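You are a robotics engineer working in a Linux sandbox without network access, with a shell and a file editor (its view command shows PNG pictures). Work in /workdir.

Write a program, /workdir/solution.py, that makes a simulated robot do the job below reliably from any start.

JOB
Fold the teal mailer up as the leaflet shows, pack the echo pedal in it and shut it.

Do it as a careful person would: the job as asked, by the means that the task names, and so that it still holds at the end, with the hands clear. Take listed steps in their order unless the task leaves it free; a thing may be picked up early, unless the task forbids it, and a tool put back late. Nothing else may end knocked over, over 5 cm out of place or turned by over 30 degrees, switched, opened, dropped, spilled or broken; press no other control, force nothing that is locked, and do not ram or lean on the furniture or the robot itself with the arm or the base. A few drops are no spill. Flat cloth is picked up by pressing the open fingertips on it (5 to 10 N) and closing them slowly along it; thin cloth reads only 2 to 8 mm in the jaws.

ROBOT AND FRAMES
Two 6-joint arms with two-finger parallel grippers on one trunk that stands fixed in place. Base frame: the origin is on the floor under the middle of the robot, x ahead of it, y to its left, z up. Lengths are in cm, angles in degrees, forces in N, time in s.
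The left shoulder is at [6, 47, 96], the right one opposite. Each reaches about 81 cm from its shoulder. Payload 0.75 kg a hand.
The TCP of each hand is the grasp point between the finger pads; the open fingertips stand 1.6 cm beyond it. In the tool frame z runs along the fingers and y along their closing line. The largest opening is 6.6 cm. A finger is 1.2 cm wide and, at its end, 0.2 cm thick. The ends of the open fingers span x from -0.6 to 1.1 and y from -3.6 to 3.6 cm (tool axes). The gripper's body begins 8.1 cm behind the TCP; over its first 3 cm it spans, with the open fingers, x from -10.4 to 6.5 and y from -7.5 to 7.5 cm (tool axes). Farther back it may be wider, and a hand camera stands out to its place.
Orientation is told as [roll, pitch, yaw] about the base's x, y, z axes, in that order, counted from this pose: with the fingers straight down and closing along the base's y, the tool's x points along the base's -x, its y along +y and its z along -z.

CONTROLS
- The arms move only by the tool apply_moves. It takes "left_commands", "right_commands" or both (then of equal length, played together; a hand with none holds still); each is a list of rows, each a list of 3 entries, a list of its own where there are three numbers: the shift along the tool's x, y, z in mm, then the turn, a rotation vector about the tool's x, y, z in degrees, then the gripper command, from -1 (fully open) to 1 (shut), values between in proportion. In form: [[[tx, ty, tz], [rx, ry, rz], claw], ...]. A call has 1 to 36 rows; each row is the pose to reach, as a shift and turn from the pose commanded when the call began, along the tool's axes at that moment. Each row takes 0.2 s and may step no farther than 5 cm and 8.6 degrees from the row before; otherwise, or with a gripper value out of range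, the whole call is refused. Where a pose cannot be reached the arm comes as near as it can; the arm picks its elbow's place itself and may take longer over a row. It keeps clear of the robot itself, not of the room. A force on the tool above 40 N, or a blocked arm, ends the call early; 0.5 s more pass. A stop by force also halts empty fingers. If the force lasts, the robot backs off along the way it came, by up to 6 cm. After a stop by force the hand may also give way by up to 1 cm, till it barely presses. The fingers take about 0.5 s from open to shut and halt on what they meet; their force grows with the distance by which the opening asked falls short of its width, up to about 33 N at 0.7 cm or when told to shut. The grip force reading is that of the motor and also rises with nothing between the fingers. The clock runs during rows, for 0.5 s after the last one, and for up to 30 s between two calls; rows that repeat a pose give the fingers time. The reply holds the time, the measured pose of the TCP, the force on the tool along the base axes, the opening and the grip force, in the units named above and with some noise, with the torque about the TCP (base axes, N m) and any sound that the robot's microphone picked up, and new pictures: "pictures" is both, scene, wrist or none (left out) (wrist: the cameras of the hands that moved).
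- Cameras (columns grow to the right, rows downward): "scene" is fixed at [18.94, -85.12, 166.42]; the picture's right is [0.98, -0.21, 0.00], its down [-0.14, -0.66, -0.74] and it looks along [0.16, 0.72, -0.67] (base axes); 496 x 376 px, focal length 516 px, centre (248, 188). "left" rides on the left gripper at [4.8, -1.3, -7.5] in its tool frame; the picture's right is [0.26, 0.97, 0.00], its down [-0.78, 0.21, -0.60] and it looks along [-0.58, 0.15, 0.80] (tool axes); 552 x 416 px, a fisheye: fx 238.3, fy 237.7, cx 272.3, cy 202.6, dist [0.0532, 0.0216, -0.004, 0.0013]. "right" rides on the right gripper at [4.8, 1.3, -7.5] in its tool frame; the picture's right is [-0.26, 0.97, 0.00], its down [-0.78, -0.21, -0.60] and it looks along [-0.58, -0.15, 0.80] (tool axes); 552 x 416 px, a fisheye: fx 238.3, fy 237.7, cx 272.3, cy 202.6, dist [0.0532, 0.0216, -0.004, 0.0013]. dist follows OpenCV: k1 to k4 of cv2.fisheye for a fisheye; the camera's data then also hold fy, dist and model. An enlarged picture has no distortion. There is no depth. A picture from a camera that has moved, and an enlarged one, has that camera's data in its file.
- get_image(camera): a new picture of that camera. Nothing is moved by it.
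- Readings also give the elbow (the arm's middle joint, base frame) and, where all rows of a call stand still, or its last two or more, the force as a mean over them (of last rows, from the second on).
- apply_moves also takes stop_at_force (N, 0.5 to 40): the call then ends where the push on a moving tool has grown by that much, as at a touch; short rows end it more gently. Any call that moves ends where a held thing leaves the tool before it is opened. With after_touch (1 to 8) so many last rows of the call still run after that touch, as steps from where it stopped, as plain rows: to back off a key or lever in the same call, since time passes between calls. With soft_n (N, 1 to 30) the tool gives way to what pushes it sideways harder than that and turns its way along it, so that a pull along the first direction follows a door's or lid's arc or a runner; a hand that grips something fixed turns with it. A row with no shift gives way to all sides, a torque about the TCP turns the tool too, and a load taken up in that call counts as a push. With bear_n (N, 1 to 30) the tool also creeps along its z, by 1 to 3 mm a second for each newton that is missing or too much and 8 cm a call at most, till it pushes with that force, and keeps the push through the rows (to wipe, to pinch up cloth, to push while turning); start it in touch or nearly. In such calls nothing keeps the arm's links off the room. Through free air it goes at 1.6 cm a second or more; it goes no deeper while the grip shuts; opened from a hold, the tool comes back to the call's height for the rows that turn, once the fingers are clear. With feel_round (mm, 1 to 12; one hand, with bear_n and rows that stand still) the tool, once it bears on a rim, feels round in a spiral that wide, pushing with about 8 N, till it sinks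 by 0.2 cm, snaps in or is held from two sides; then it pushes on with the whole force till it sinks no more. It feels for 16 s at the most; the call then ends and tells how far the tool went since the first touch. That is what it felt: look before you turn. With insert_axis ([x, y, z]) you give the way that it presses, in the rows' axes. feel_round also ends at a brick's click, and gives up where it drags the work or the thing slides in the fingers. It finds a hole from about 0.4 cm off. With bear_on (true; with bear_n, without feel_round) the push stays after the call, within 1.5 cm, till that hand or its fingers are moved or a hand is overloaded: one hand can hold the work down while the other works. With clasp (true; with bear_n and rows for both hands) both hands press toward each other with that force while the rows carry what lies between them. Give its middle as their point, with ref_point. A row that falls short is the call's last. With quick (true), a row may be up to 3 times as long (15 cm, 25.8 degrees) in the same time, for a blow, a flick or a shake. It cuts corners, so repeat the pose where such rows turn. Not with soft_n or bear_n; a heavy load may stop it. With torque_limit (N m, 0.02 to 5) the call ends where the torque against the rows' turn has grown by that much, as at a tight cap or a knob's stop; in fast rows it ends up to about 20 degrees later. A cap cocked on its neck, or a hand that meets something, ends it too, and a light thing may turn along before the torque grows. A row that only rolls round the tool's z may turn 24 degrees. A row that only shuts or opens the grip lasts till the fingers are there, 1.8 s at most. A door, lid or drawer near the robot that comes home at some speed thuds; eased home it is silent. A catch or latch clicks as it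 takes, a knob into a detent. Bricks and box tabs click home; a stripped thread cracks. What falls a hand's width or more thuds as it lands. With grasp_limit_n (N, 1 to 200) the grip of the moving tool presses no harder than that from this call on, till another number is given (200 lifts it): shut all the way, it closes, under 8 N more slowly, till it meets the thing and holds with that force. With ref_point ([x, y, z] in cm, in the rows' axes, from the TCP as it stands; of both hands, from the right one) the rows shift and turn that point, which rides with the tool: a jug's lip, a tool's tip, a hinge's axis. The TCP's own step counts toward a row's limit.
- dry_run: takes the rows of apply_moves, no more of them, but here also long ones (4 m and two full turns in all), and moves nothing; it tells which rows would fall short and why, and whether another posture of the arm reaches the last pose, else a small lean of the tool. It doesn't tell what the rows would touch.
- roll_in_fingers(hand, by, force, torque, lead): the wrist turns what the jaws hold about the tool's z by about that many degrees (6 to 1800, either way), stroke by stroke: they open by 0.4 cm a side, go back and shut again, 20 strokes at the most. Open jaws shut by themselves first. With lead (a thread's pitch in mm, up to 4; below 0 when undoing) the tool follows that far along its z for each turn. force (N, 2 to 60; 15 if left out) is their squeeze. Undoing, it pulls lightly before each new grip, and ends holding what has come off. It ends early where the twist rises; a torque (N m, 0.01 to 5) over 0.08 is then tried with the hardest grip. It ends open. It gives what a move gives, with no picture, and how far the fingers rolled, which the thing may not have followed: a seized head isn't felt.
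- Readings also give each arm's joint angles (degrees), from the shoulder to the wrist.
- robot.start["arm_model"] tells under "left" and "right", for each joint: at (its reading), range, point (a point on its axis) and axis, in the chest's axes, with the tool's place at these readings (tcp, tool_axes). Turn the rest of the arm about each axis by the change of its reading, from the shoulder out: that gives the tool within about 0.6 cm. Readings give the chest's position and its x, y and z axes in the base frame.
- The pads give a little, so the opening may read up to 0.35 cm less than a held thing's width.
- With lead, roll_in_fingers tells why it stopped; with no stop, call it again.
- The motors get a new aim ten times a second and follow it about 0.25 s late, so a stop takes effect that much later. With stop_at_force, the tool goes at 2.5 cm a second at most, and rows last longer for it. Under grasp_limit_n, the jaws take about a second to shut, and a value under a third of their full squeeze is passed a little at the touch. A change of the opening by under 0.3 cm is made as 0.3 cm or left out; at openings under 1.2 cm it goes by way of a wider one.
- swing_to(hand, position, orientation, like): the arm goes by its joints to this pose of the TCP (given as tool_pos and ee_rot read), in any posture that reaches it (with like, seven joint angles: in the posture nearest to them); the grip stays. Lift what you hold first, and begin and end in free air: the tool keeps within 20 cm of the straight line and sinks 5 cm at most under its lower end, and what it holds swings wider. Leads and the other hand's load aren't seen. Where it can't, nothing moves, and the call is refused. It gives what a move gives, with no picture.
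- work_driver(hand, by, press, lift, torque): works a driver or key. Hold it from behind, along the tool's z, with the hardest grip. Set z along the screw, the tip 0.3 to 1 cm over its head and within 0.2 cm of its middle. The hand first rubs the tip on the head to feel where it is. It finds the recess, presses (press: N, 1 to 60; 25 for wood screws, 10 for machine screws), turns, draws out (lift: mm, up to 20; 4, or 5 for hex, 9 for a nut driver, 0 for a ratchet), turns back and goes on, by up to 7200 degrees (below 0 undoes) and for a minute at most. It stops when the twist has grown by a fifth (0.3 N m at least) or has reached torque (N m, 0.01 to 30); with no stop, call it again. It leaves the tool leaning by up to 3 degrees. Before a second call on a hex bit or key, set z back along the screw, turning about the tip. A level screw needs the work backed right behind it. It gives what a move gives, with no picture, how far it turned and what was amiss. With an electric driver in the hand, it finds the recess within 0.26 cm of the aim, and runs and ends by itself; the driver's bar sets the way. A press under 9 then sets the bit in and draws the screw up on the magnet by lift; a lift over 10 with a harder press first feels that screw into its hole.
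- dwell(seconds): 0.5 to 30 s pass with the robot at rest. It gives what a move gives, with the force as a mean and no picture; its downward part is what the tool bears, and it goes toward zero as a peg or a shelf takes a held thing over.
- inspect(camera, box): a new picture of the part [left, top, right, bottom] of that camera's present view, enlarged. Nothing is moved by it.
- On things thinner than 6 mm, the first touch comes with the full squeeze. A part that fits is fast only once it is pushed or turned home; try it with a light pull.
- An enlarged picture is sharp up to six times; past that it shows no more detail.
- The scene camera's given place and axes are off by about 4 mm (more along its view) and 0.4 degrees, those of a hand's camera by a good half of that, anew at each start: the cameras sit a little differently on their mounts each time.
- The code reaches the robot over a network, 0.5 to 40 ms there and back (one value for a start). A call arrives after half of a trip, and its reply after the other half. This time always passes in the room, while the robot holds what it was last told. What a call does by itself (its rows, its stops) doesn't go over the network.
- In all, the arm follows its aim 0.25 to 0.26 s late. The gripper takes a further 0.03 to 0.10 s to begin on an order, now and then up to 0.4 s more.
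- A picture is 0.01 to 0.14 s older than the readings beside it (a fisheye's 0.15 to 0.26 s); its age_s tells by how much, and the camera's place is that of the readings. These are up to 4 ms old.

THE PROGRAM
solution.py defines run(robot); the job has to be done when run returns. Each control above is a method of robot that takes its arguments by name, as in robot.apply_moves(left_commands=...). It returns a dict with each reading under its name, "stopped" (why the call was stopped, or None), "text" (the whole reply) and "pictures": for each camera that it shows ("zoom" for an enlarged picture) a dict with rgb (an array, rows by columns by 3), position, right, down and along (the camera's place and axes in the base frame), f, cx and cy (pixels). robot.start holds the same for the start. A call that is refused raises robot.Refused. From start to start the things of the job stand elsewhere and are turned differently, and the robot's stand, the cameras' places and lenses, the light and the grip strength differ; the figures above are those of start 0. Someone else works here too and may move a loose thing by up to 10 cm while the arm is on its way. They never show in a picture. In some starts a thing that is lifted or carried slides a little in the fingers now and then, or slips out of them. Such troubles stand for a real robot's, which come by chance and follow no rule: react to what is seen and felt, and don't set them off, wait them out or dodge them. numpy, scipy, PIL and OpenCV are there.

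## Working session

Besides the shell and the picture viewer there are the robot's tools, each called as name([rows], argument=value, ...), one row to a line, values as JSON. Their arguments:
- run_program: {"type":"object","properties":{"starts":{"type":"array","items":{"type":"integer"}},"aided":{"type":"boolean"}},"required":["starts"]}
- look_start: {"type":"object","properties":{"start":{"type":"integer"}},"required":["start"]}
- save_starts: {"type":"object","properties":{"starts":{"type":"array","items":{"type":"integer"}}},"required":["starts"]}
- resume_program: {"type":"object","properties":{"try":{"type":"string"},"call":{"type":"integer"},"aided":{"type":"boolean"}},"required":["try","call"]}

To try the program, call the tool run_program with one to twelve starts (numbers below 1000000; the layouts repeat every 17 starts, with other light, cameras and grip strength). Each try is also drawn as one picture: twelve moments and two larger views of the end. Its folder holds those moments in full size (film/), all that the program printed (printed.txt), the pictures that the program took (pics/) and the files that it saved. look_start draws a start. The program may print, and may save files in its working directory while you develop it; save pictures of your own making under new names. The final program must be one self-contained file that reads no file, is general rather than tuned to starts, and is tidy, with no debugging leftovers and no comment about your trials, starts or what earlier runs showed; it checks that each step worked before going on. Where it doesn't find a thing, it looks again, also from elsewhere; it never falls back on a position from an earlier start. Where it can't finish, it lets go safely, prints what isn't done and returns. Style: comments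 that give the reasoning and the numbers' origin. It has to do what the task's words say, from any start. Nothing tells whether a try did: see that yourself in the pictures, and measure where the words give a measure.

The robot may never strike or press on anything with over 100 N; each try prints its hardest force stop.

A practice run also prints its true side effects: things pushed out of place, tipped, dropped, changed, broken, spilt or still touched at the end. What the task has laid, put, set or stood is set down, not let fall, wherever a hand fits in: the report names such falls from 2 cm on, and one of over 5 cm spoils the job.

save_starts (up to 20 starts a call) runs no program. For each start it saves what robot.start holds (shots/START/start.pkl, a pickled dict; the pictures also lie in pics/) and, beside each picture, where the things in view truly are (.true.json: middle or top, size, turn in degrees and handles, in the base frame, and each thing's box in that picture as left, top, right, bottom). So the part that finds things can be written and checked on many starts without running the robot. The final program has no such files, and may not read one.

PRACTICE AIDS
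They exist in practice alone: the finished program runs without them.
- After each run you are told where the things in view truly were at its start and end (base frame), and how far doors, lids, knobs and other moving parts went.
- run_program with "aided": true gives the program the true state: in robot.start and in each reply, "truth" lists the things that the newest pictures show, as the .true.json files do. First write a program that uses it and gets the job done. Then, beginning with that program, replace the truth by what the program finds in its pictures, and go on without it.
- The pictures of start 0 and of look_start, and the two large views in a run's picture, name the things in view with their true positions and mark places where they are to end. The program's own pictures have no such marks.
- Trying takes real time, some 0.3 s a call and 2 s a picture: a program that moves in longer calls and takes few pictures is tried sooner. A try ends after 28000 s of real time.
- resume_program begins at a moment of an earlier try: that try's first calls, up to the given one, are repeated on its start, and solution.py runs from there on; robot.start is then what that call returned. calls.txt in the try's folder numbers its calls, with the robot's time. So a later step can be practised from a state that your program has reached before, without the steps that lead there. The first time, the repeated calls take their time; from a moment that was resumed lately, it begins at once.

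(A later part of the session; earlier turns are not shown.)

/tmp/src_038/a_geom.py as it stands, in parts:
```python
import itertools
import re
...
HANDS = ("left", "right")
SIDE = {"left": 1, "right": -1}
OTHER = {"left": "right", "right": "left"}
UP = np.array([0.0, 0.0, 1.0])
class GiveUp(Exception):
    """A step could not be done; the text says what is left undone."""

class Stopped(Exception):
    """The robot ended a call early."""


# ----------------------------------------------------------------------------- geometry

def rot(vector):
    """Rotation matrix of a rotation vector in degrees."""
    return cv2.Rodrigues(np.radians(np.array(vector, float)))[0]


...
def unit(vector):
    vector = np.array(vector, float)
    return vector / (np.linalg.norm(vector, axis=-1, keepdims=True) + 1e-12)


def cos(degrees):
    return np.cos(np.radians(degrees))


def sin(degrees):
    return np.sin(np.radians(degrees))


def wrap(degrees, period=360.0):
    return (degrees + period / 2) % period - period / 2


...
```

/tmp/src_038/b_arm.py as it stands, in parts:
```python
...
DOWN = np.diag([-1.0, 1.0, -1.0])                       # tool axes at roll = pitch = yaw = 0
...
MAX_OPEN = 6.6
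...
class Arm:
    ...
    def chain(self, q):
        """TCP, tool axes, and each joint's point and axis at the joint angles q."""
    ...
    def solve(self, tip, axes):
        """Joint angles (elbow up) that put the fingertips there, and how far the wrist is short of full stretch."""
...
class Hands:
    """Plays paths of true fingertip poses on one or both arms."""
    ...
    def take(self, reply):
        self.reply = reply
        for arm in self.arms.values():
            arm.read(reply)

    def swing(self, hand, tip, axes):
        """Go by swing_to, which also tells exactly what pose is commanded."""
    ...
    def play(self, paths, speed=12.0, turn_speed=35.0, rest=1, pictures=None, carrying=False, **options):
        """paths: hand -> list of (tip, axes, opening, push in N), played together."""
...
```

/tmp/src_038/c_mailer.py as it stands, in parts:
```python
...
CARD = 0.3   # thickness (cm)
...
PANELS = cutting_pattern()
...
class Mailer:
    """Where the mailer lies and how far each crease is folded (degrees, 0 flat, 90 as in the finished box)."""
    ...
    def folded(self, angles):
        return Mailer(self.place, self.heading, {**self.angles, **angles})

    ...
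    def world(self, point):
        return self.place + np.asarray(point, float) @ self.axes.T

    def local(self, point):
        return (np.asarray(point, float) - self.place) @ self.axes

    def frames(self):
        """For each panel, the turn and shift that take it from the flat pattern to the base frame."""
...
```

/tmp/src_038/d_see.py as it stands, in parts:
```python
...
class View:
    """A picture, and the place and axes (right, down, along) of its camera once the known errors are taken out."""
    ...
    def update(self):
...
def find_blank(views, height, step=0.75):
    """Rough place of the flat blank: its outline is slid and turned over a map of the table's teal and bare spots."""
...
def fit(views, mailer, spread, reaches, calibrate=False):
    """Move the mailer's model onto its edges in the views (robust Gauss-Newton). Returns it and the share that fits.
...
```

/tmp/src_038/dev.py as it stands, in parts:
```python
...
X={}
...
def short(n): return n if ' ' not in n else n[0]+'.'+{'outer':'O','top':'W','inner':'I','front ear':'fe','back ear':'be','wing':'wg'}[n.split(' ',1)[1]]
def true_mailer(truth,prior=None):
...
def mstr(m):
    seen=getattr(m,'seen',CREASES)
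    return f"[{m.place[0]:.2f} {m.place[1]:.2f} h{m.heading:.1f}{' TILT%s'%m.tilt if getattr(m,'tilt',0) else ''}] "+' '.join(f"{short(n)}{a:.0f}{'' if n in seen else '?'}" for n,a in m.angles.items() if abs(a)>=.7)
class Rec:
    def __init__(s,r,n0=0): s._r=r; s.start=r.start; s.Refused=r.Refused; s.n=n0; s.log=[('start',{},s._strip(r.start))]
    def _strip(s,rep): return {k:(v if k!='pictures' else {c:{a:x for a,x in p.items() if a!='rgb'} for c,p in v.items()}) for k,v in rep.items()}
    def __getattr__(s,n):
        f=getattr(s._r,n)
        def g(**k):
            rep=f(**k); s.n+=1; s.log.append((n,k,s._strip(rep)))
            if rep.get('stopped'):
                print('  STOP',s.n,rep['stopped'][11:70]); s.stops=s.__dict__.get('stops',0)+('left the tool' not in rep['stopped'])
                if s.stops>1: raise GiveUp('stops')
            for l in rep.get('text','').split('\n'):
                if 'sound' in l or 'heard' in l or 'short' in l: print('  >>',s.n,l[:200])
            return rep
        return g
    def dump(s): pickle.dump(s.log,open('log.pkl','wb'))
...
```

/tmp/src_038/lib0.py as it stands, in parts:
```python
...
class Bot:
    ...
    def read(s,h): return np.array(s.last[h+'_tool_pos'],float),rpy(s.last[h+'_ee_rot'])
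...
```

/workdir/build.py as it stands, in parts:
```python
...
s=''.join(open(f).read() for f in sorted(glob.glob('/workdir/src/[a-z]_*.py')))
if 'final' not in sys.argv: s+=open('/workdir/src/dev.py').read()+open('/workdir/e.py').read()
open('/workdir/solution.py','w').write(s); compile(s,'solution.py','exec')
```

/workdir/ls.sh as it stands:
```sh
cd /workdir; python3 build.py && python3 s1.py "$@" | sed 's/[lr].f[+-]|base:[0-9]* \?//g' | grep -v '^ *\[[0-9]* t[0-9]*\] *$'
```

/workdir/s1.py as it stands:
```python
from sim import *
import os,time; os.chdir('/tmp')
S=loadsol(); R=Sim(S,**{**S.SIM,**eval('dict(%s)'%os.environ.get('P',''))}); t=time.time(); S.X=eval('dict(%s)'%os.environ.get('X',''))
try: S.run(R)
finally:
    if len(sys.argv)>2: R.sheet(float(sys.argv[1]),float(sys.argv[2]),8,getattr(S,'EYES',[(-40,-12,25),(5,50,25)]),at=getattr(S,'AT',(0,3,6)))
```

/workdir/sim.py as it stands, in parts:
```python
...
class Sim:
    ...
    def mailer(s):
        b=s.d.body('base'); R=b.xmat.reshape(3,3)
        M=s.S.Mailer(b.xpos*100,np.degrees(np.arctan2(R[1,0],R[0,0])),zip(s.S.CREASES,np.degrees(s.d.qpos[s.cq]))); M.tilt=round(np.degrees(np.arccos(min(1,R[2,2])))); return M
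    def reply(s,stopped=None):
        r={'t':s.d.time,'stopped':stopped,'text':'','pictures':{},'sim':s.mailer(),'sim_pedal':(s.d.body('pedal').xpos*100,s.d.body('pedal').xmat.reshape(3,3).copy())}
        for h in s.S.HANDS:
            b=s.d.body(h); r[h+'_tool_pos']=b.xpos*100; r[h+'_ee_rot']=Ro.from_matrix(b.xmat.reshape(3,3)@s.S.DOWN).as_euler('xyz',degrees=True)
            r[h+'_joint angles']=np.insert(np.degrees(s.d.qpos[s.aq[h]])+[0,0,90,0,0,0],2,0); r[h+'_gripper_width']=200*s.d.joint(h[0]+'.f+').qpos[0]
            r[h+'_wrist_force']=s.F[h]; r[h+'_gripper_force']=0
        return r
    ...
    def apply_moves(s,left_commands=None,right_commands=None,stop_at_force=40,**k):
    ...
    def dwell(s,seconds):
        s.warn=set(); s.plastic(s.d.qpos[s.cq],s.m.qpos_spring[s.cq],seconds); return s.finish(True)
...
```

View /workdir/m1.png

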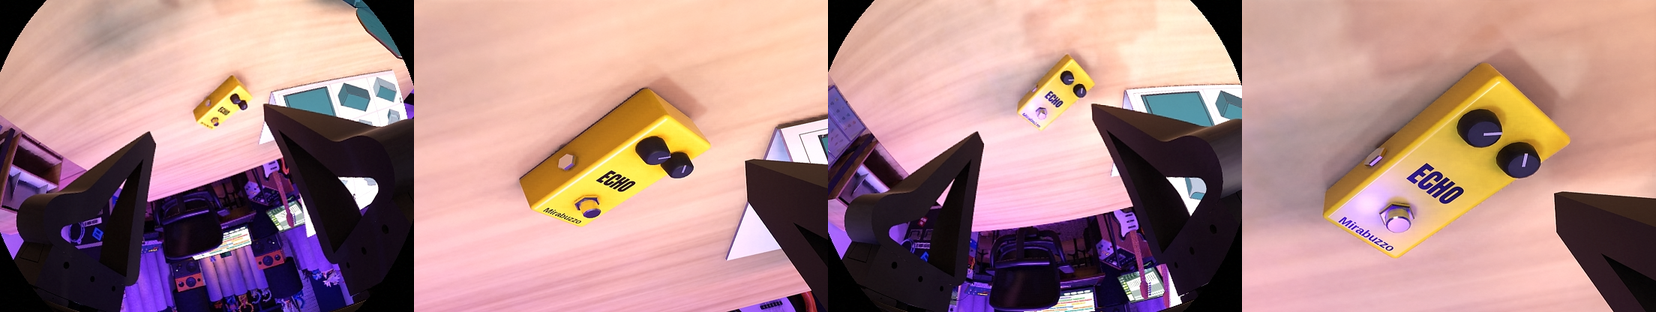

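```bash
cd /workdir; cat > src/e_job.py <<'E'


# ----------------------------------------------------------------------------- moves

NO_PUSH = np.zeros(3)
TOWARD_LID = {"back": 1, "front": -1}


def lean(hand, out=0.0, back=0.0, roll=0.0):
    """Tool axes in the mailer's frame: rolled about the fingers, then leaned outward and toward the lid."""
    s = SIDE[hand]
    direction = np.array([np.tan(np.radians(back)), s * np.tan(np.radians(out)), 1.0])
    axis = np.cross(UP, direction)
    return rot(unit(axis) * np.degrees(np.arctan(np.linalg.norm(axis)))) @ rot((0, 0, s * roll)) @ DOWN


def drawn_back(pose, distance):
    return (pose[0] - distance * pose[1][:, 2], *pose[1:3], NO_PUSH)


class Moves:
    """What the hands do to the mailer. Points are (u, v, height) in its frame, in cm."""

    def __init__(self, robot):
        self.robot, self.hands = robot, Hands(robot)
        self.mailer = None

    def pose(self, hand, point, axes, opening=0.0, finger=0, push=NO_PUSH):
        """A path's entry, from the mailer's frame. finger: the outer (1) or inner (-1) fingertip goes to the point."""
        axes = self.mailer.axes @ axes
        tip = self.mailer.world(point) - finger * SIDE[hand] * opening / 2 * axes[:, 1]
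        return tip, axes, opening, self.mailer.axes @ push

    def on(self, name, angle, flat):
        """Where a point of the flat panel is, in the mailer's frame, once its crease is at that angle."""
        return self.mailer.local(self.mailer.folded({name: angle}).point(name, flat))

    def fingertip(self, hand, finger=0):
        tip, axes = self.hands[hand].pose()
        return self.mailer.local(tip + finger * SIDE[hand] * self.hands[hand].width / 2 * axes[:, 1])

    def go(self, hand, path, **options):
        self.hands.play({hand: path}, **options)

    def wait(self, seconds):
        self.hands.take(self.robot.dwell(seconds=seconds))

    def travel(self, goals, **options):
        """Through free air: the fingertips go straight, and the wrist turns as its joints would, within their ranges."""
        paths = {}
        for hand, (tip, axes, opening, _) in goals.items():
            arm = self.hands[hand]
            if not arm.sure:
                self.hands.swing(hand, *arm.goal[:2])
            a, b = arm.solve(*arm.goal[:2])[0], arm.solve(tip, axes)[0]
            paths[hand] = [(arm.goal[0] + f * (tip - arm.goal[0]), arm.chain(a + f * (b - a))[1],
                            arm.goal[2] + f * (opening - arm.goal[2]), NO_PUSH) for f in np.linspace(0, 1, 5)[1:]]
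        self.hands.play(paths, speed=20, turn_speed=40, **options)

    def park(self, *hands):
        self.travel({hand: self.pose(hand, (0, SIDE[hand] * 24, 16), lean(hand, 35, 0, -20), MAX_OPEN) for hand in hands})

    def back_off(self, hand, distance=5.0):
        return drawn_back(self.hands[hand].goal, distance)

    def release(self, hand, distance=5.0):
        """Straight up first: a fingertip that leaves sideways takes the card along."""
        tip, axes, opening = self.hands[hand].goal
        return [(tip, axes, opening, NO_PUSH), (tip + UP, axes, opening, NO_PUSH), drawn_back((tip + UP, axes, opening), distance)]

    def holds_card(self, hand):
        return self.hands[hand].width > 0.08

    # --- sliding and holding

    def drag(self, place, heading):
        """Slide the mailer over the table under the fingertips of both hands."""
        flat = self.mailer.angles["back"] < 15
        point, back = ((6.0, 8.0), 5) if flat else ((0.0, 13.5), 0)
        point = (point[0], 12.5) if flat else point

        def both(mailer, height):
            axes = {hand: rot((0, 0, mailer.heading / 2)) @ lean(hand, 28, back) for hand in HANDS}
            return {hand: (mailer.world((point[0], SIDE[hand] * point[1], height)), axes[hand], 0.0, NO_PUSH) for hand in HANDS}
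        point = (8.6, 12.0) if flat else point
        start = self.mailer
        self.travel(both(start, 9.0))
        self.confirm()
        self.hands.play({hand: [pose] for hand, pose in both(start, 1.5).items()})
        last = both(start, CARD)
        self.hands.play({hand: [(*pose[:3], -4 * UP)] for hand, pose in last.items()}, speed=4, rest=0)
        paths = {hand: [] for hand in HANDS}
        shift, turn = np.array([*place, start.place[2]]) - start.place, heading - start.heading
        for f in np.linspace(0, 1, 7)[1:]:
            self.mailer = Mailer(start.place + f * shift, start.heading + f * turn, start.angles)
            now = both(self.mailer, CARD)
            for hand in HANDS:
                paths[hand].append((*now[hand][:3], 4 * unit(now[hand][0] - last[hand][0]) - 4 * UP))
            last = now
        self.hands.play(paths, speed=5)
        self.hands.play({hand: self.release(hand, 6) for hand in HANDS})
        self.park(*HANDS)

    def pull(self, place, heading):
        """Slide the box by its front wall, with both hands."""
        def both(*steps):
            return {hand: [self.on_front(hand, *step, lift=1.0, v=5.8) for step in steps] for hand in HANDS}
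        self.travel({hand: path[0] for hand, path in both((4.0, 5.0)).items()})
        self.confirm()
        self.hands.play(both((4.0,), (), ()), speed=8)
        self.mailer = Mailer([*place, self.mailer.place[2]], heading, self.mailer.angles)
        self.hands.play(both(()), speed=5, turn_speed=15)
        self.hands.play(both((3.0,), (3.0, 5.0)))

    def hold(self, hand, point, axes, force=14.0):
        """Pin the card to the table with the outer fingertip."""
        def at(height, push=0.0):
            return self.pose(hand, (*point, height), axes, 1.2, 1, -push * UP)
        self.travel({hand: drawn_back(at(1.3), 6)})
        self.confirm()
        self.go(hand, [at(1.3)])
        self.go(hand, [at(CARD), at(CARD, force)], speed=4, rest=0)

    def on_front(self, hand, opening=0.0, out=0.0, lift=0.0, press=0.0, v=4.5):
        """The hand's pose as it holds the front wall by its faces."""
        axes = lean(hand, 25, 0, -90)
        point = np.array([-5.9 + 0.1 * lift, SIDE[hand] * v, 2.4 + lift]) - out * axes[:, 2]
        return self.pose(hand, point, axes, opening, push=-press * UP)

    # --- front and back wall

    def prise(self, hand, name, edge, axes, bite=1.1, to=50.0):
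        """Lift a flat panel by its cut edge: a fingertip pushes on the edge and friction takes it up the arc."""
        edge, inward = np.array([*edge, 0.0]), np.cross(PANELS[name].axis, UP)

        def at(point):
            return self.pose(hand, point, axes, MAX_OPEN, 1)
        self.travel({hand: at(edge - 1.2 * inward + 5 * UP)})
        self.go(hand, [at(edge - 1.2 * inward + 1.2 * UP)])
        self.go(hand, [at(edge - 1.2 * inward - 0.5 * UP)], speed=3)
        low = (self.fingertip(hand, 1)[2] - 0.2) * UP
        self.log("table", hand, low[2] + 0.2)
        self.go(hand, [at(edge - 1.0 * inward + low), at(edge + 0.8 * inward + low)], speed=3)
        self.go(hand, [at(self.on(name, a, edge + bite * inward) + low) for a in np.linspace(0, to, 7)[1:]], speed=4)
        self.note("up", hand)
        self.go(hand, [at(self.on(name, to, edge - 1.5 * inward)), at(edge - 2.0 * inward + 3 * UP)], speed=8)

    def on_ear(self, hand, wall, angles, opening=0.0, slant=37.0):
        """The hand's pose as it holds an ear by its faces, with the wall and the ear at these angles."""
        name, s, t = f"{hand} {wall} ear", SIDE[hand], TOWARD_LID[wall]
        turn, shift = self.mailer.folded({wall: angles[0], name: angles[1]}).frames()[name]
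        z, x = np.array([-t * sin(slant), -s * cos(slant), 0]), np.array([t * cos(slant), -s * sin(slant), 0])
        return shift + turn @ (t * 9.0, s * 12.4, CARD / 2), turn @ np.column_stack([x, np.cross(z, x), z]), opening, NO_PUSH

    def raise_wall(self, wall, hand="left", to=150.0):
        other, s, t = OTHER[hand], SIDE[hand], TOWARD_LID[wall]
        ear = f"{hand} {wall} ear"
        self.park(hand)
        self.hold(other, (t * 8.3, -s * 4.5), lean(other, 20, 8))
        axes = self.on_ear(hand, wall, (0, 45))[1]
        upper = axes[:, 1] * np.sign(axes[2, 1])

        def under(v, z, opening=MAX_OPEN):
            return self.mailer.world((t * (9.0 + 0.3 * (v - 12)), s * v, z)) + opening / 2 * upper, axes, opening, NO_PUSH
        if self.mailer.angles[ear] < 15:
            self.prise(hand, ear, (t * 8.3, s * 15.0), lean(hand, 28))
            self.go(hand, [self.back_off(hand, 4)])
        self.travel({hand: under(16.5, 5)})
        self.go(hand, [under(16, 0.7)], speed=8)
        self.go(hand, [under(14, 0.7), under(12.2, 1.2), under(11.6, 2.1, 4.0)]
                + [self.on_ear(hand, wall, (0, 45), opening) for opening in (1, 0, 0)], speed=5)
        self.note("clamped", hand)
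        self.go(other, self.release(other, 8))
        self.park(other)
        end = (0, 45)
        if self.holds_card(hand):
            def at(a):
                return self.on_ear(hand, wall, (a, np.interp(a, (0, 30, 90, 150), (45, 32, 0, -24))))
            self.go(hand, [at(a) for a in np.linspace(10, to, 11)], speed=6)
            self.wait(6)
            self.note("folded", hand)
            self.go(hand, [at(a) for a in (135, 120, 105, 90)], speed=6)
            self.mailer, end = self.mailer.folded({wall: 84}), (90, 0)
        self.go(hand, [self.on_ear(hand, wall, end, 3.0), drawn_back(self.on_ear(hand, wall, end, 3.0), 8)])
        self.park(hand)

    # --- ears

    def fold_ear(self, hand, wall, to=154.0):
        name, s = f"{hand} {wall} ear", SIDE[hand]

        def at(a):
            if wall == "back":
                axes, point = lean(hand, 56, -np.interp(a, (60, 150), (0, 28))), (8.4, s * 13.6, -0.5)
            else:
                axes, point = lean(hand, 15, -10, 90), (-8.6, s * 13.5, -1.1)
            return self.pose(hand, self.on(name, a, point), axes)
        start = self.mailer.angles[name] - 18
        self.travel({hand: drawn_back(at(start), 7)})
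        self.go(hand, [at(start)], speed=8)
        self.go(hand, [at(a) for a in np.linspace(start, to, 13)[1:]], speed=5)
        self.wait(4)
        self.note(name, hand)
        self.go(hand, [at(a) for a in np.linspace(to, 70, 6)[1:]], speed=6)
        self.go(hand, [self.back_off(hand, 9)])
        self.mailer = self.mailer.folded({name: 90})

    def fold_ears(self, hand, walls):
        other = OTHER[hand]
        self.park(hand)
        self.hold(other, (0.0, SIDE[other] * 13.5), lean(other, 30))
        for wall in walls:
            self.fold_ear(hand, wall)
            self.park(hand)
        self.go(other, self.release(other, 8))

    # --- side walls

    def raise_side(self, hand):
        other, s, u = OTHER[hand], SIDE[hand], -3.0
        up, down = self.on_front(other, lift=3.0), self.on_front(other)

        def low(v, z):
            return self.pose(hand, (u, s * v, z), lean(hand, 45), MAX_OPEN, 1)

        def behind(a):
            point = self.on(hand + " outer", a, (u, s * 19.0, -0.1))
            return self.pose(hand, point, lean(hand, np.interp(a, (20, 75), (45, 30))), MAX_OPEN, 1)
        self.travel({hand: low(24.5, 8)})
        self.hands.play({hand: [low(23.5, 0.8), low(20.0, 0.8)], other: [up, up]}, speed=8)
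        self.note("under", hand)
        self.hands.play({hand: [behind(12), behind(20)], other: [down, self.on_front(other, press=10)]}, speed=4)
        self.go(hand, [behind(a) for a in np.linspace(30, 84, 6)], speed=6)
        self.wait(2)
        self.note("raised", hand)
        self.go(hand, [behind(60), behind(40), low(22, 9)], speed=8)

    def straighten(self, hand):
        def at(u, v):
            return self.pose(hand, (u, SIDE[hand] * v, 12.5), lean(hand, 60))
        self.travel({hand: at(3, 21)})
        self.go(hand, [at(15, 19), at(15, 10)], speed=12)
        self.go(hand, [at(5, 10)], speed=6)
        self.note("back", hand)
        self.go(hand, [at(9, 10), at(9, 19)], speed=8)

    def roll_side(self, hand):
        s, u = SIDE[hand], -2.2

        def at(v, z, out, opening):
            return self.pose(hand, (u, s * v, z), lean(hand, out, np.interp(out, (8, 30), (-13, 0))), opening, 1)

        def astride(z, opening, out=0.0, press=0.0):
            return self.pose(hand, (u, s * 9.5, z), lean(hand, out, -13), opening, push=-press * UP)
        self.travel({hand: at(23, 10, 45, 2)})
        self.note("ready", hand)
        self.go(hand, [at(22, 2, 55, 2)], speed=12)
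        # (outer fingertip's v and height, lean, opening)
        steps = [(17, 1.7, 55, 2), (14.0, 2.0, 55, 3.2), (12.3, 3.4, 55, 4.5), (10.5, 4.2, 55, 5.3), (10.2, 4.3, 45, 5.3),
                 (10.1, 4.3, 30, 5.0), (10.1, 4.3, 15, 4.7), (10.1, 4.2, 3, 4.5)]
        self.go(hand, [at(*step) for step in steps], speed=5)
        self.note("over", hand)
        self.go(hand, [at(10.1, 3.0, 2, 3.9), at(10.1, 2.3, 1, 3.4), at(10.1, 0.8, 0, 3.2)], speed=4)
        self.go(hand, [at(10.1, 0.8, -3, 2.4), astride(1.2, 1.6, -4), astride(1.8, 0.7, -4), astride(2.0, 0.7, -4)], speed=3)
        self.note("shut", hand)
        self.go(hand, [astride(1.6, 0.7), astride(1.2, 0.7, 0, 14)], speed=1.5, rest=3)
        self.note("slid", hand)
        self.go(hand, [astride(1.0, 1.3, 0, 3), astride(1.0, 2.5), astride(7.5, 2.5)])

    def seat_side(self, hand):
        def top(z, press=0.0):
            return self.pose(hand, (-1.5, SIDE[hand] * 9.25, z), lean(hand, 0, -15), push=-press * UP)
        self.travel({hand: top(8)})
        self.go(hand, [top(6.3), top(5.8, 12)], speed=4, rest=3)
        self.note("pressed", hand)
        self.go(hand, [top(6.0), top(10)])

    def fold_side(self, hand):
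        other = OTHER[hand]
        self.park(hand)
        self.travel({other: self.on_front(other, 4.0, 7.0)})
        self.confirm()
        self.go(other, [self.on_front(other, 4.0), self.on_front(other), self.on_front(other)], speed=8)
        if self.mailer.angles[hand + " outer"] < 25:
            self.raise_side(hand)
        else:
            self.go(other, [self.on_front(other, press=10)], speed=4)
        if self.mailer.angles["back"] < 81:
            self.straighten(hand)
        self.roll_side(hand)
        self.seat_side(hand)
        self.go(other, [self.on_front(other, 3.0), self.on_front(other, 3.0, 8.0)])
        self.mailer = self.mailer.folded({f"{hand} {part}": 90 for part in ("outer", "top", "inner")})

    # --- pedal

    def pedal_grasp(self, hand, place, heading):
        """The pedal's frame and the hand's lean in it that leave the arm most to spare, on the table and in the box."""
        arm, best = self.hands[hand], None
        for turn, roll, tilt, out in itertools.product((0, 180), (-90, 90), range(-15, 16, 5), (15, 22, 30, 38)):
            frame = rot((0, 0, heading + turn))
            axes = frame @ lean(hand, out, tilt, roll)
            spare = min(arm.spare(place + 1.3 * UP, axes), arm.spare(place + 7 * UP, axes),
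                        arm.spare(self.mailer.world((-1, 0, 2)), self.mailer.axes @ lean(hand, out, -4, roll)))
            score = min(spare, 1.0) - 0.02 * abs(tilt) - 0.004 * out
            if best is None or score > best[0]:
                best = score, frame, out, tilt, roll
        self.log("grasp", best[0], best[2:])
        return best[1:]

    def pack(self, hand="right"):
        self.park(*HANDS)
        place, heading = self.find_pedal(hand)
        frame, out, tilt, roll = self.pedal_grasp(hand, place, heading)

        def at(z, opening):
            return place + z * UP, frame @ lean(hand, out, tilt, roll), opening, NO_PUSH

        def in_box(u, v, z, opening=0.0, press=0.0):
            return self.pose(hand, (u, SIDE[hand] * v, z), lean(hand, out, -4, roll), opening, push=-press * UP)
        self.travel({hand: drawn_back(at(1.2, MAX_OPEN), 8)})
        again = self.see_pedal(hand)
        if np.linalg.norm(again[0] - place) > 1.0 or abs(wrap(again[1] - heading, 180)) > 10:
            self.log("PEDAL MOVED", place, heading, again)
            return self.park(hand)
        self.go(hand, [at(1.2, MAX_OPEN)], speed=8)
        self.go(hand, [at(1.2, 0)] * 2)
        self.log("width", self.hands[hand].width)
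        if self.hands[hand].width < 2.5:
            self.go(hand, [at(1.2, MAX_OPEN), drawn_back(at(1.2, MAX_OPEN), 8)])
            return self.park(hand)
        self.go(hand, [at(3.5, 0)], speed=6, carrying=True)
        self.travel({hand: in_box(-2.5, 22, 3.5)}, carrying=True)
        self.note("carried", hand)
        self.go(hand, [in_box(-2.5, 17, 9), in_box(-2.5, 2, 9), in_box(-0.6, 0, 7.5)], carrying=True)
        self.go(hand, [in_box(-0.6, 0, 2.5)], speed=8, carrying=True)
        self.go(hand, [in_box(-0.6, 0, 1.5, 0, 4)], speed=3)
        self.note("down", hand)
        self.go(hand, [in_box(-0.6, 0, 1.5, 5.0)] * 2 + [in_box(-0.6, 1.5, 7.5, 5.0), in_box(-4, 5, 12, 5.0)], speed=8)

    # --- wings, flap and lid

    def on_flap(self, hand, angle, opening=0.0):
        """The hand's pose as it holds the tuck flap by its faces, with the flap at that angle."""
        s, slant = SIDE[hand], 21 if hand == "left" else 40
        turn, shift = self.mailer.folded({"flap": angle}).frames()["flap"]
        z, x = np.array([-cos(slant), -s * sin(slant), 0]), np.array([-sin(slant), s * cos(slant), 0])
        return shift + turn @ (25.8, s * 3.0, CARD / 2), turn @ np.column_stack([x, np.cross(z, x), z]), opening, NO_PUSH

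    def hold_flap(self, hand):
        angle = self.mailer.angles["flap"]
        self.travel({hand: drawn_back(self.on_flap(hand, angle, 5.0), 6)})
        self.confirm()
        self.go(hand, [self.on_flap(hand, angle, opening) for opening in (5.0, 0, 0)], speed=8)

    def let_flap_go(self, hand):
        loose = self.on_flap(hand, self.mailer.angles["flap"], 3.0)
        self.go(hand, [self.on_flap(hand, self.mailer.angles["flap"]), loose, drawn_back(loose, 6)], speed=8)

    def fold_wing(self, hand, to=160.0):
        name, s = hand + " wing", SIDE[hand]

        def at(a):
            return self.pose(hand, self.on(name, a, (18.0, s * 12.4, -0.4)), lean(hand, 56, -np.interp(a, (60, 150), (0, 35))))
        start = self.mailer.angles[name] - 18
        self.hold_flap(OTHER[hand])
        self.park(hand)
        self.travel({hand: drawn_back(at(start), 7)})
        self.go(hand, [at(start)], speed=8)
        self.go(hand, [at(a) for a in np.linspace(start, to, 13)[1:]], speed=5)
        self.wait(4)
        self.note(name, hand)
        self.go(hand, [at(a) for a in np.linspace(to, 75, 6)[1:]], speed=6)
        self.go(hand, [self.back_off(hand, 7)])
        self.let_flap_go(OTHER[hand])
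        self.mailer = self.mailer.folded({name: 89})

    def fold_flap(self, hand="left", to=102.0):
        self.park(OTHER[hand])
        self.hold_flap(hand)
        self.go(hand, [self.on_flap(hand, a) for a in np.linspace(self.mailer.angles["flap"], to, 9)], speed=6)
        self.wait(3)
        self.note("flap", hand)
        self.go(hand, [self.on_flap(hand, a) for a in (90, 75)], speed=6)
        self.mailer = self.mailer.folded({"flap": 58})
        self.let_flap_go(hand)

    def on_corner(self, hand, lid, flap, down=3.5, slant=-5.0, push=NO_PUSH):
        """The hand's pose with one fingertip on the lid and the other that far down the flap, at these angles."""
        s = SIDE[hand]
        box = self.mailer.folded({"back": 90, "lid": lid, "flap": flap})
        a = box.point("lid", (np.interp(flap, (60, 110), (20.5, 19.0)), -s * 4.0, 0))
        b = box.point("flap", (22.9 + down, -s * 4.0, 0))
        y, outward = s * unit(a - b), np.cross(box.axes[:, 1], unit(b - a))
        z = -cos(slant) * outward - sin(slant) * s * box.axes[:, 1]
        tip = (a + b) / 2 + 0.5 * abs(sin(slant)) * outward
        return tip, np.column_stack([np.cross(y, z), y, z]), np.linalg.norm(b - a), box.axes @ push

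    def on_back(self, hand, v=4.5, gap=0.0, height=0.0):
        """The hand's pose with both fingertips against the outside of the back wall."""
        s, out, slant = SIDE[hand], 50, 24
        y = np.array([0, cos(out), -s * sin(out)])
        z = -np.array([sin(slant), s * cos(slant) * sin(out), cos(slant) * cos(out)])
        return self.pose(hand, (6.15 + gap, s * v, 3.0 + height), np.column_stack([np.cross(y, z), y, z]), 4.5)

    def shut(self, hand="left"):
        """One hand brings the lid down and tucks the flap in; the other one keeps the box from sliding back."""
        other = OTHER[hand]
        lid, flap = min(self.mailer.angles["lid"] + self.mailer.angles["back"] - 90, 50), self.mailer.angles["flap"]
        way_in = [self.on_back(other, 15, 2, 5), self.on_back(other, 8.5, 1.5, 1), self.on_back(other, gap=1)]

        def above(a, bend, height=0.0):
            # Only the fingertip on the flap touches: it pushes straight down, so the box stays where it is.
            tip, axes, opening, push = self.on_corner(hand, max(a, 45), bend, slant=np.interp(a, (0, 50), (30, -5)))
            now, later = (self.mailer.folded({"back": 90, "lid": b, "flap": bend}).point("flap", (26.4, 0, 0))
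                          for b in (a, max(a, 45)))
            return tip + now - later + height * UP, axes, opening, push
        self.park(*HANDS)
        self.travel({other: way_in[0], hand: above(lid, flap, 3.0)})
        self.confirm()
        self.go(other, way_in[1:])
        self.go(other, [self.on_back(other)], speed=3)
        shift = min(self.fingertip(other, 1)[0], self.fingertip(other, -1)[0]) - 6.4
        self.log("shift", shift)
        self.mailer = Mailer(self.mailer.world((shift, 0, 0)), self.mailer.heading, self.mailer.angles)
        self.go(hand, [above(lid, flap, 1.0)], speed=8)
        self.go(hand, [above(a, 72) for a in np.linspace(lid, 50, 7)], speed=4)
        self.note("lid", hand)
        tuck = np.array([3.0, 0, 0])
        self.go(hand, [self.on_corner(hand, 50, a, push=tuck) for a in np.linspace(80, 120, 5)], speed=4)
        self.note("tuck", hand)
        self.go(hand, [self.on_corner(hand, *a, push=tuck) for a in ((57, 120), (64, 120, 3.3), (70, 116, 2.7), (75, 112, 2.2))], speed=2)
        self.note("in", hand)
        self.go(hand, [self.on_corner(hand, *a, 2.2) for a in ((77, 90), (79, 70), (81, 45), (83, 20))], speed=3)
        self.go(hand, [self.on_corner(hand, 88, 0), self.on_corner(hand, 91, -10), self.on_corner(hand, 91, -10, push=-5 * UP)], speed=2)
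        self.go(other, way_in[::-1])
        self.wait(2)
        self.note("shut", hand)
        self.go(hand, self.release(hand, 7), speed=6)
        self.mailer = self.mailer.folded({"back": 91, "lid": 90, "flap": 89})
E
python3 - <<'E'
s=open('/workdir/src/e_job.py').read()
s=s.replace('''        point, back = ((6.0, 8.0), 5) if flat else ((0.0, 13.5), 0)
        point = (point[0], 12.5) if flat else point
''','''        point, back = ((8.6, 12.0), 10) if flat else ((0.0, 13.5), 0)
''').replace('''        point = (8.6, 12.0) if flat else point
''','')
open('/workdir/src/e_job.py','w').write(s)
E
cat > src/f_plan.py <<'E'


# ----------------------------------------------------------------------------- the job

# Where the mailer has to lie for each step (x, y, heading).
FOR_BACK_WALL, FOR_FRONT_WALL, FOR_EARS, FOR_THE_REST = (32.5, 1, 0), (42, 5, -14), (42, 9, 0), (36, 2, 0)


class Job(Moves):
    def look(self):
        self.travel({hand: self.pose(hand, (-5, SIDE[hand] * 13, 19), lean(hand, 33, -3, -10), MAX_OPEN) for hand in HANDS},
                    rest=2, pictures="both")
        self.estimate()

    def latched(self, hand):
        outer, top, inner = (self.mailer.angles[f"{hand} {part}"] for part in ("outer", "top", "inner"))
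        return outer > 80 and top + inner > 165

    def next_step(self):
        """The first thing that is still to do: its name, where the mailer has to lie for it, and how it is done."""
        angles = self.mailer.angles
        for wall, spot in (("back", FOR_BACK_WALL), ("front", FOR_FRONT_WALL)):
            if angles[wall] < 55:
                return f"raise the {wall} wall", spot, lambda: self.raise_wall(wall)
        for hand in HANDS:
            walls = [wall for wall in TOWARD_LID if angles[f"{hand} {wall} ear"] < 80]
            if walls and not self.latched(hand):
                return f"fold the {hand} ears", FOR_EARS, lambda: self.fold_ears(hand, walls)
        for hand in HANDS:
            if not self.latched(hand):
                return f"roll the {hand} side wall", FOR_THE_REST, lambda: self.fold_side(hand)
        if not self.packed():
            return "pack the pedal", FOR_THE_REST, self.pack
        for hand in HANDS:
            if angles[hand + " wing"] < 82:
                return f"fold the {hand} wing", FOR_THE_REST, lambda: self.fold_wing(hand)
        if angles["flap"] < 40 and angles["lid"] < 25:
            return "fold the tuck flap", FOR_THE_REST, self.fold_flap
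        if angles["back"] + angles["lid"] < 175:
            return "shut the lid", FOR_THE_REST, self.shut
        return None

    def get_clear(self):
        self.hands.play({hand: [(*arm.goal[:2], max(arm.width, 2.5), NO_PUSH)] for hand, arm in self.hands.arms.items()})
        self.hands.play({hand: self.release(hand, 8) for hand in HANDS}, speed=6)

    def work(self):
        self.calibrate()
        tries = collections.Counter()
        while step := self.next_step():
            name, spot, action = step
            if np.hypot(*(self.mailer.place[:2] - spot[:2])) > 2.2 or abs(self.mailer.heading - spot[2]) > 6:
                move = self.pull if self.latched("left") or self.latched("right") else self.drag
                name, action = "move the mailer to " + name, lambda: move(spot[:2], spot[2])
            tries[name] += 1
            self.begin(name)
            if tries[name] > 3:
                raise GiveUp(name)
            try:
                action()
            except (Stopped, Moved) as why:
                self.log("interrupted", why)
                self.get_clear()
            self.look()
E
sed -i 's/^import itertools/import collections\nimport itertools/' src/a_geom.py
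python3 - <<'E'
s=open('/workdir/src/a_geom.py').read()
s=s.replace('''class Stopped(Exception):
    """The robot ended a call early."""
''','''class Stopped(Exception):
    """The robot ended a call early."""


class Moved(Exception):
    """The mailer is not where it was last seen."""
''')
open('/workdir/src/a_geom.py','w').write(s)
s=open('/workdir/src/dev.py').read()
i=s.index('class Rec:')
s=s[:i]+'''LOG=open('notes.txt','w',buffering=1)
def log(*a): print(*a,file=LOG); (SIMMODE and print(*a))
SIMMODE=False
class Rec:
    def __init__(s,r,n0=0): s._r=r; s.start=r.start; s.Refused=r.Refused; s.n=n0; s.log=[('start',{},s._strip(r.start))]; s.stops=0
    def _strip(s,rep): return {k:(v if k!='pictures' else {c:{a:x for a,x in p.items() if a!='rgb'} for c,p in v.items()}) for k,v in rep.items()}
    def __getattr__(s,n):
        f=getattr(s._r,n)
        def g(**k):
            rep=f(**k); s.n+=1; s.log.append((n,k,s._strip(rep)))
            if rep.get('stopped'): log('  STOP',s.n,rep['stopped'][:110]); s.stops+='left the tool' not in rep['stopped']
            if rep.get('heard'): log('  heard',s.n,rep['heard'])
            for l in rep.get('text','').split('\\n'):
                if 'short' in l: log('  >>',s.n,l[:200])
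            for t in rep.get('truth') or []:
                if t['name']=='echo pedal':
                    old=s.__dict__.get('pedal'); s.pedal=t
                    if old and np.linalg.norm(np.array(old['centre'])-t['centre'])>.5: log('  pedal',s.n,t['centre'],t['yaw'],t['tilt'])
            return rep
        return g
    def dump(s): pickle.dump(s.log,open('log.pkl','wb'))
CAL=[((30,18,22),(0,0,-20)),((34,16,14),(25,-8,30)),((32,14,14),(30,15,-50)),((38,16,14),(-5,10,-90)),((30,16,12),(-5,-25,-60)),((36,18,14),(40,-10,-10)),((34,18,18),(0,10,20))]
class Dev(Job):
    bias=np.zeros(3); dh=0.; tm=None; said=None; done=(); marks=()
    log=staticmethod(log)
    def truth(s,r=None):
        r=r or s.hands.reply
        if 'sim' in r: s.tm=r['sim']
        elif r.get('truth'): s.tm=true_mailer(r['truth'],s.tm)
        return s.tm
    def snap(s,cam):
        if 'sim' in s.hands.reply: return s.truth()
        return s.truth(s.robot.get_image(camera=cam))
    def note(s,t,cam):
        m=s.snap(cam); H=s.hands; p=s.said=s.said or Mailer([0,0,0],0); out=[]
        if np.hypot(*(m.place-p.place)[:2])>.25 or abs(m.heading-p.heading)>1: out.append(f"[{m.place[0]:.1f} {m.place[1]:.1f} h{m.heading:.0f}]"); p.place,p.heading=m.place,m.heading
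        if getattr(m,'tilt',0): out.append(f'TILT{m.tilt}')
        for n,a in m.angles.items():
            if abs(a-p.angles[n])>=1.5: out.append(f"{short(n)}{a:.0f}"); p.angles[n]=a
        for h in HANDS:
            O,W,I=[m.angles[h+' '+k] for k in ('outer','top','inner')]; d=lambda a:np.array([cos(a),sin(a)])
            if O+W+I>245 and h==cam and t in('shut','slid','pressed') and m.angles['lid']<30: out.append(f"tab{np.array([9.83,.15])+5.51*d(O)+.68*d(O+W)+5.58*d(O+W+I)}")
            e=s.mailer.local(H[h].pose()[0])-s.mailer.local(H[h].goal[0])
            if abs(e).max()>.55: out.append(f"{h[0]}{e.round(1)}F{s.F(h)}".replace('  ',' '))
        log('   ',s.robot.n,t,*out,f'w{H[cam].width:.2f}')
    def mark(s,kind,*a): s.marks+=((kind,len(s.robot.log)-1,(s.mailer.place,s.mailer.heading,s.mailer.angles),*a),)
    def estimate(s):
        s.mark('look'); s.tm=s.tm.folded({n:a for n,a in s.mailer.angles.items() if 'ear' not in n}) if s.tm else None
        m=s.truth(); s.mailer=Mailer(m.place+s.bias,m.heading+s.dh,m.angles); log(s.robot.n,'look',mstr(m)); s.said=Mailer(m.place,m.heading,m.angles); s.save()
    def confirm(s):
        if 'sim' not in s.hands.reply: s.hands.take(s.robot.apply_moves(left_commands=[[[0,0,0],[0,0,0],float(1-2*s.hands['left'].command[2]/MAX_OPEN)]],right_commands=[[[0,0,0],[0,0,0],float(1-2*s.hands['right'].command[2]/MAX_OPEN)]],pictures='both'))
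        s.mark('confirm'); m=s.truth()
        if np.linalg.norm(m.place+s.bias-s.mailer.place)>1: log('MAILER MOVED',s.robot.n,mstr(m)); raise Moved()
    def begin(s,name): s.done+=(name,); log('==',name,f"t{s.hands.reply['t']:.0f}"); assert s.robot.stops<3 and len(s.done)<X.get('steps',30)
    def true_pedal(s):
        r=s.hands.reply
        if 'sim' in r: p,R=r['sim_pedal']; return np.array([*p[:2],74.]),np.degrees(np.arctan2(R[1,0],R[0,0]))+90
        t=s.robot.pedal; return np.array([*t['centre'][:2],74.])+s.bias,t['yaw']
    def packed(s): return (abs(s.mailer.local(s.true_pedal()[0])[:2])<(5,7)).all()
    def find_pedal(s,h):
        s.travel({h:(np.array([46,-25,90.]),lean(h,10,-22),MAX_OPEN,NO_PUSH)},rest=2,pictures='both'); s.mark('pedal'); return s.true_pedal()
    def see_pedal(s,h): s.snap(h); s.mark('pedal'); return s.true_pedal()
    def calibrate(s):
        H=s.hands; se=np.zeros(6); views=[]
        if s.mailer: return
        for h in HANDS: H.swing(h,np.array([30,SIDE[h]*22,98.]),lean(h,0,0,-20))
        if 'sim' in H.reply: s.mailer=s.truth(); return
        for k,(p,a) in enumerate(CAL):
            H.play({h:[(np.array([p[0],SIDE[h]*p[1],74+p[2]]),lean(h,*a),6.6,NO_PUSH)] for h in HANDS},pictures='both' if k==0 else 'wrist',rest=2)
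            for h in HANDS: views.append(View(H.reply['pictures'][h],H[h]))
            if k==0: views.append(View(H.reply['pictures']['scene'],None,se))
            log('  cal',mstr(s.truth()))if k in(0,6) else s.truth()
        m=find_blank(views[:3],74.)
        m,a,b=fit(views,m,np.r_[2,2,.001,5,np.zeros(16)],(40,30,20,12,8,5,4,4),True)
        t=s.tm; s.bias=m.place-t.place; s.dh=m.heading-t.heading; s.mailer=m; s.scene_error=se
        log('cal',a,b,s.bias,s.dh)
        if np.linalg.norm(s.bias)>1: s.bias=np.zeros(3); s.dh=0; s.mailer=t
        for h in HANDS: H[h].goal=H[h].pose()+(6.6,)
        s.save()
    def save(s):
        if 'sim' in s.hands.reply: return
        pickle.dump(({k:v for k,v in s.__dict__.items() if k not in('hands','mailer','tm','said','robot')},{h:a.__dict__ for h,a in s.hands.arms.items()},[(m.place,m.heading,m.angles) for m in (s.mailer,s.tm)],s.robot.__dict__.get('pedal')),open(f'ck{s.robot.n}.pkl','wb'))
    def load(s,name,n):
        d,arms,ms,s.robot.pedal=pickle.load(open(f'/workdir/runs/{name}/ck{n}.pkl','rb')); s.__dict__.update(d); s.done=s.marks=()
        for h in HANDS: s.hands[h].__dict__.update(arms[h])
        s.mailer,s.tm=[Mailer(*m) for m in ms]; s.robot.n=n
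    def F(s,h): return (s.hands[h].force@s.mailer.axes).round().astype(int)
def run(robot):
    global SIMMODE
    SIMMODE='sim' in robot.start
    if 'arm_model' not in robot.start: robot.start.update({k:v for k,v in pickle.load(open('/workdir/shots/7/start.pkl','rb')).items() if k=='arm_model'})
    robot=Rec(robot); J=Dev(robot)
    try: steps(J); print('DONE',len(J.done))
    except Exception as e:
        import traceback; log(traceback.format_exc()); print('FAIL',repr(e)[:80],len(J.done),J.done[-1:])
    finally: robot.dump(); pickle.dump(J.marks,open('marks.pkl','wb'))
'''
open('/workdir/src/dev.py','w').write(s)
E
cat > e.py <<'E'
SIM=dict(place=(35.9,0),heading=-27,mu_card=.7,mu_finger=1.5,pedal=(59.6,-21.4,9))
def steps(J):
    J.work()
E
time sh ls.sh 2>&1 | cut -c1-170 | tail -90
```

```text
table left 0.08340280650217835
   [46 t100] l.f+|Lfront_ear:8
    47 up l.fe38 l[0.5 1.3 0.1]F[ 0 10 8] w6.63
   [52 t113] l.f+|Lfront_ear:30 l.f-|Lfront_ear:28
    52 clamped l.fe46 w0.22
   [55 t125] slot-10|Rfront_ear:60 slot10|Lfront_ear:52
    56 folded [46.4 5.0 h4] TILT4 front138 back81 l.O4 l.fe-19 l.be-7 r.fe-9 w0.22
   [57 t129] Lfront_ear|Louter:5
60 look [45.40 5.83 h2.0] front87 back74 lid-2 l.fe5 l.be-6 r.be-18
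== move the mailer to fold the left ears t137
   [64 t144] l.f+|Louter:4 l.f-|Louter:4 r.f+|Router:3 r.f-|Router:3
67 look [42.14 9.08 h-0.5] front86 back76 lid-1 l.fe4 l.be-6 r.be-18
== fold the left ears t149
   [71 t156] r.f-|Router:18
    75 left back ear back83 l.be157 w-0.15
   [80 t178] l LIMIT slack29 q[ 20.  20. 110.]
   [81 t184] l.f-|Lfront_ear:5 Lfront_ear|Louter:5 l.f+|Lfront_ear:8 base|Lfront_ear:5
    82 left front ear front87 back78 l.fe163 l.be100 w-0.15
87 look [42.37 8.99 h-1.3] front80 back78 l.fe104 l.be99 r.be-19
== fold the right ears t197
   [91 t204] l.f+|Louter:17
   [93 t207] r.f+|Rback_ear:3
    95 right back ear back86 r.be157 w-0.15
   [101 t232] r.f-|Rfront_ear:5
    102 right front ear front89 back78 r.fe161 r.be100 w-0.15
107 look [42.45 9.02 h-1.0] front80 back78 l.fe103 l.be98 r.fe103 r.be100
== move the mailer to roll the left side wall t245
   [111 t253] l.f+|Louter:3 l.f-|Louter:3 r.f+|Router:4 r.f-|Router:4
114 look [36.19 2.08 h0.3] front80 back78 l.fe102 l.be98 r.fe102 r.be99
== roll the left side wall t258
   [117 t266] r.f+|front:29 r.f-|front:28
    119 under [36.4 1.9 h0] TILT9 back75 l.O3 w6.61
    122 raised front88 l.O79 l.W5 l.I5 w6.60
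    126 back TILT1 back92 lid9 l.O45 l.W1 l.I1 l.wg9 w-0.15
    128 ready back90 lid1 l.wg1 w2.00
   [130 t298] l.dummy~flap=0.9
    130 over [36.6 1.9 h-2] front86 back88 l.O91 l.W87 l.I25 l.fe99 w4.50
   [132 t302] Lfront_ear|Linner:4 l.f-|Linner:8 l.f-|Ltab0:3 l.f+|Louter:8 l.dummy~lid=-0.0 l.dummy~Lwing=0.1 l.dummy~flap=0.4
    132 shut TILT6 front91 l.W78 l.I102 l.fe89 l.be89 tab[9.24 0.22] w0.87
   [133 t304] Lback_ear|Linner:4
    133 slid front87 l.W87 l.I94 r.fe101 tab[9.24 0.13] w0.85
   [136 t310] l.f+|Ltop:7 l.f-|Ltop:7
    136 pressed l.W95 l.I84 r.be98 tab[9.09 0.01] w-0.15
139 look [36.35 1.99 h-0.9] front87 back87 l.O89 l.W93 l.I86 l.fe90 l.be90 r.fe100 r.be98
== roll the right side wall t318
   [142 t325] l.f-|front:29 l.f+|front:28
    144 under [36.2 2.0 h-3] TILT9 back83 l.W85 l.I94 r.O2 r.W2 w6.61
    147 raised [36.3 1.9 h-2] front91 r.O80 r.W5 r.I4 w6.60
    149 ready r.O46 r.W1 r.I1 w2.00
    151 over [36.5 2.1 h-0] front88 r.O91 r.W89 r.I23 r.fe98 r.be96 w4.50
   [153 t351] Rfront_ear|Rinner:3 r.f-|Router:7 r.f+|Rinner:8 r.dummy~lid=0.5 r.dummy~Rwing=0.5
    153 shut TILT5 front91 r.W77 r.I104 r.fe89 r.be89 tab[9.23 0.24] w0.86
   [154 t354] Rback_ear|Rinner:4
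    154 slid front89 back85 r.W85 r.I96 tab[9.24 0.14] w0.85
   [157 t360] r.f+|Rtop:7 r.f-|Rtop:7 slot-11|Rinner:3 slot-12|Rinner:3 slot-13|Rinner:3
    157 pressed r.W95 r.I84 r.be91 tab[9.09 0.01] w-0.15
160 look [36.38 2.00 h-0.5] front88 back85 l.O89 l.W86 l.I94 l.fe89 l.be89 r.O89 r.W92 r.I87 r.fe90 r.be89
== pack the pedal t367
grasp 0.94 (15, 0, -90)
   [165 t377] r.f+|pedal:33 r.f-|pedal:33
width 4.379919785691019
    167 carried w4.38
   [169 t386] r.rail~lid=0.7
   [170 t388] pedal|base:7
    170 down r.W90 r.I89 w4.38
172 look [36.44 2.10 h-0.5] front87 back84 l.O89 l.W86 l.I93 l.fe89 l.be89 r.O89 r.W90 r.I90 r.fe89 r.be89
== fold the left wing t395
   [174 t400] r.f+|flap:28 r.f-|flap:28
    179 left wing [35.9 1.7 h1] l.wg167 w-0.15
183 look [36.34 1.97 h0.1] front87 back84 l.O89 l.W86 l.I93 l.fe89 l.be89 l.wg106 r.O89 r.W88 r.I91 r.fe89 r.be89
== fold the right wing t418
   [185 t424] l.f+|flap:28 l.f-|flap:28
    190 right wing [35.9 2.3 h-1] lid-2 r.wg164 w-0.15
194 look [36.18 2.11 h-0.4] front86 back84 l.O89 l.W86 l.I93 l.fe89 l.be89 l.wg104 r.O89 r.W87 r.I92 r.fe89 r.be89 r.wg104
== fold the tuck flap t442
   [197 t450] l.f+|flap:28 l.f-|flap:28
    199 flap [37.6 2.3 h-3] lid5 flap95 w0.22
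202 look [38.06 2.16 h0.2] front86 back85 lid1 flap57 l.O89 l.W86 l.I93 l.fe89 l.be89 l.wg103 r.O89 r.W87 r.I93 r.fe89 r.be89 r.wg103
== shut the lid t463
shift -0.10138828096483898
    208 lid [37.5 2.2 h-1] back88 lid50 flap76 w5.27
   [209 t479] l.f-|flap:4
    209 tuck [37.8 2.2 h-0] flap117 w3.99
   [210 t482] r.f+|back:3 l.f+|lid:5
    210 in lid75 flap109 w3.93
   [212 t487] l.f+|lid:6 base|flap:4
    214 shut [37.5 2.2 h-2] front83 back91 lid91 flap89 l.wg102 r.wg101 w5.85
   [215 t492] l LIMIT slack0 q[  0. 100. -30.]
216 look [37.48 2.21 h-1.9] front83 back91 lid91 flap89 l.O89 l.W86 l.I93 l.fe90 l.be89 l.wg101 r.O89 r.W86 r.I94 r.fe90 r.be89 r.wg101
DONE 15
real	2m36.505s
user	2m36.360s
sys	0m0.139s
```

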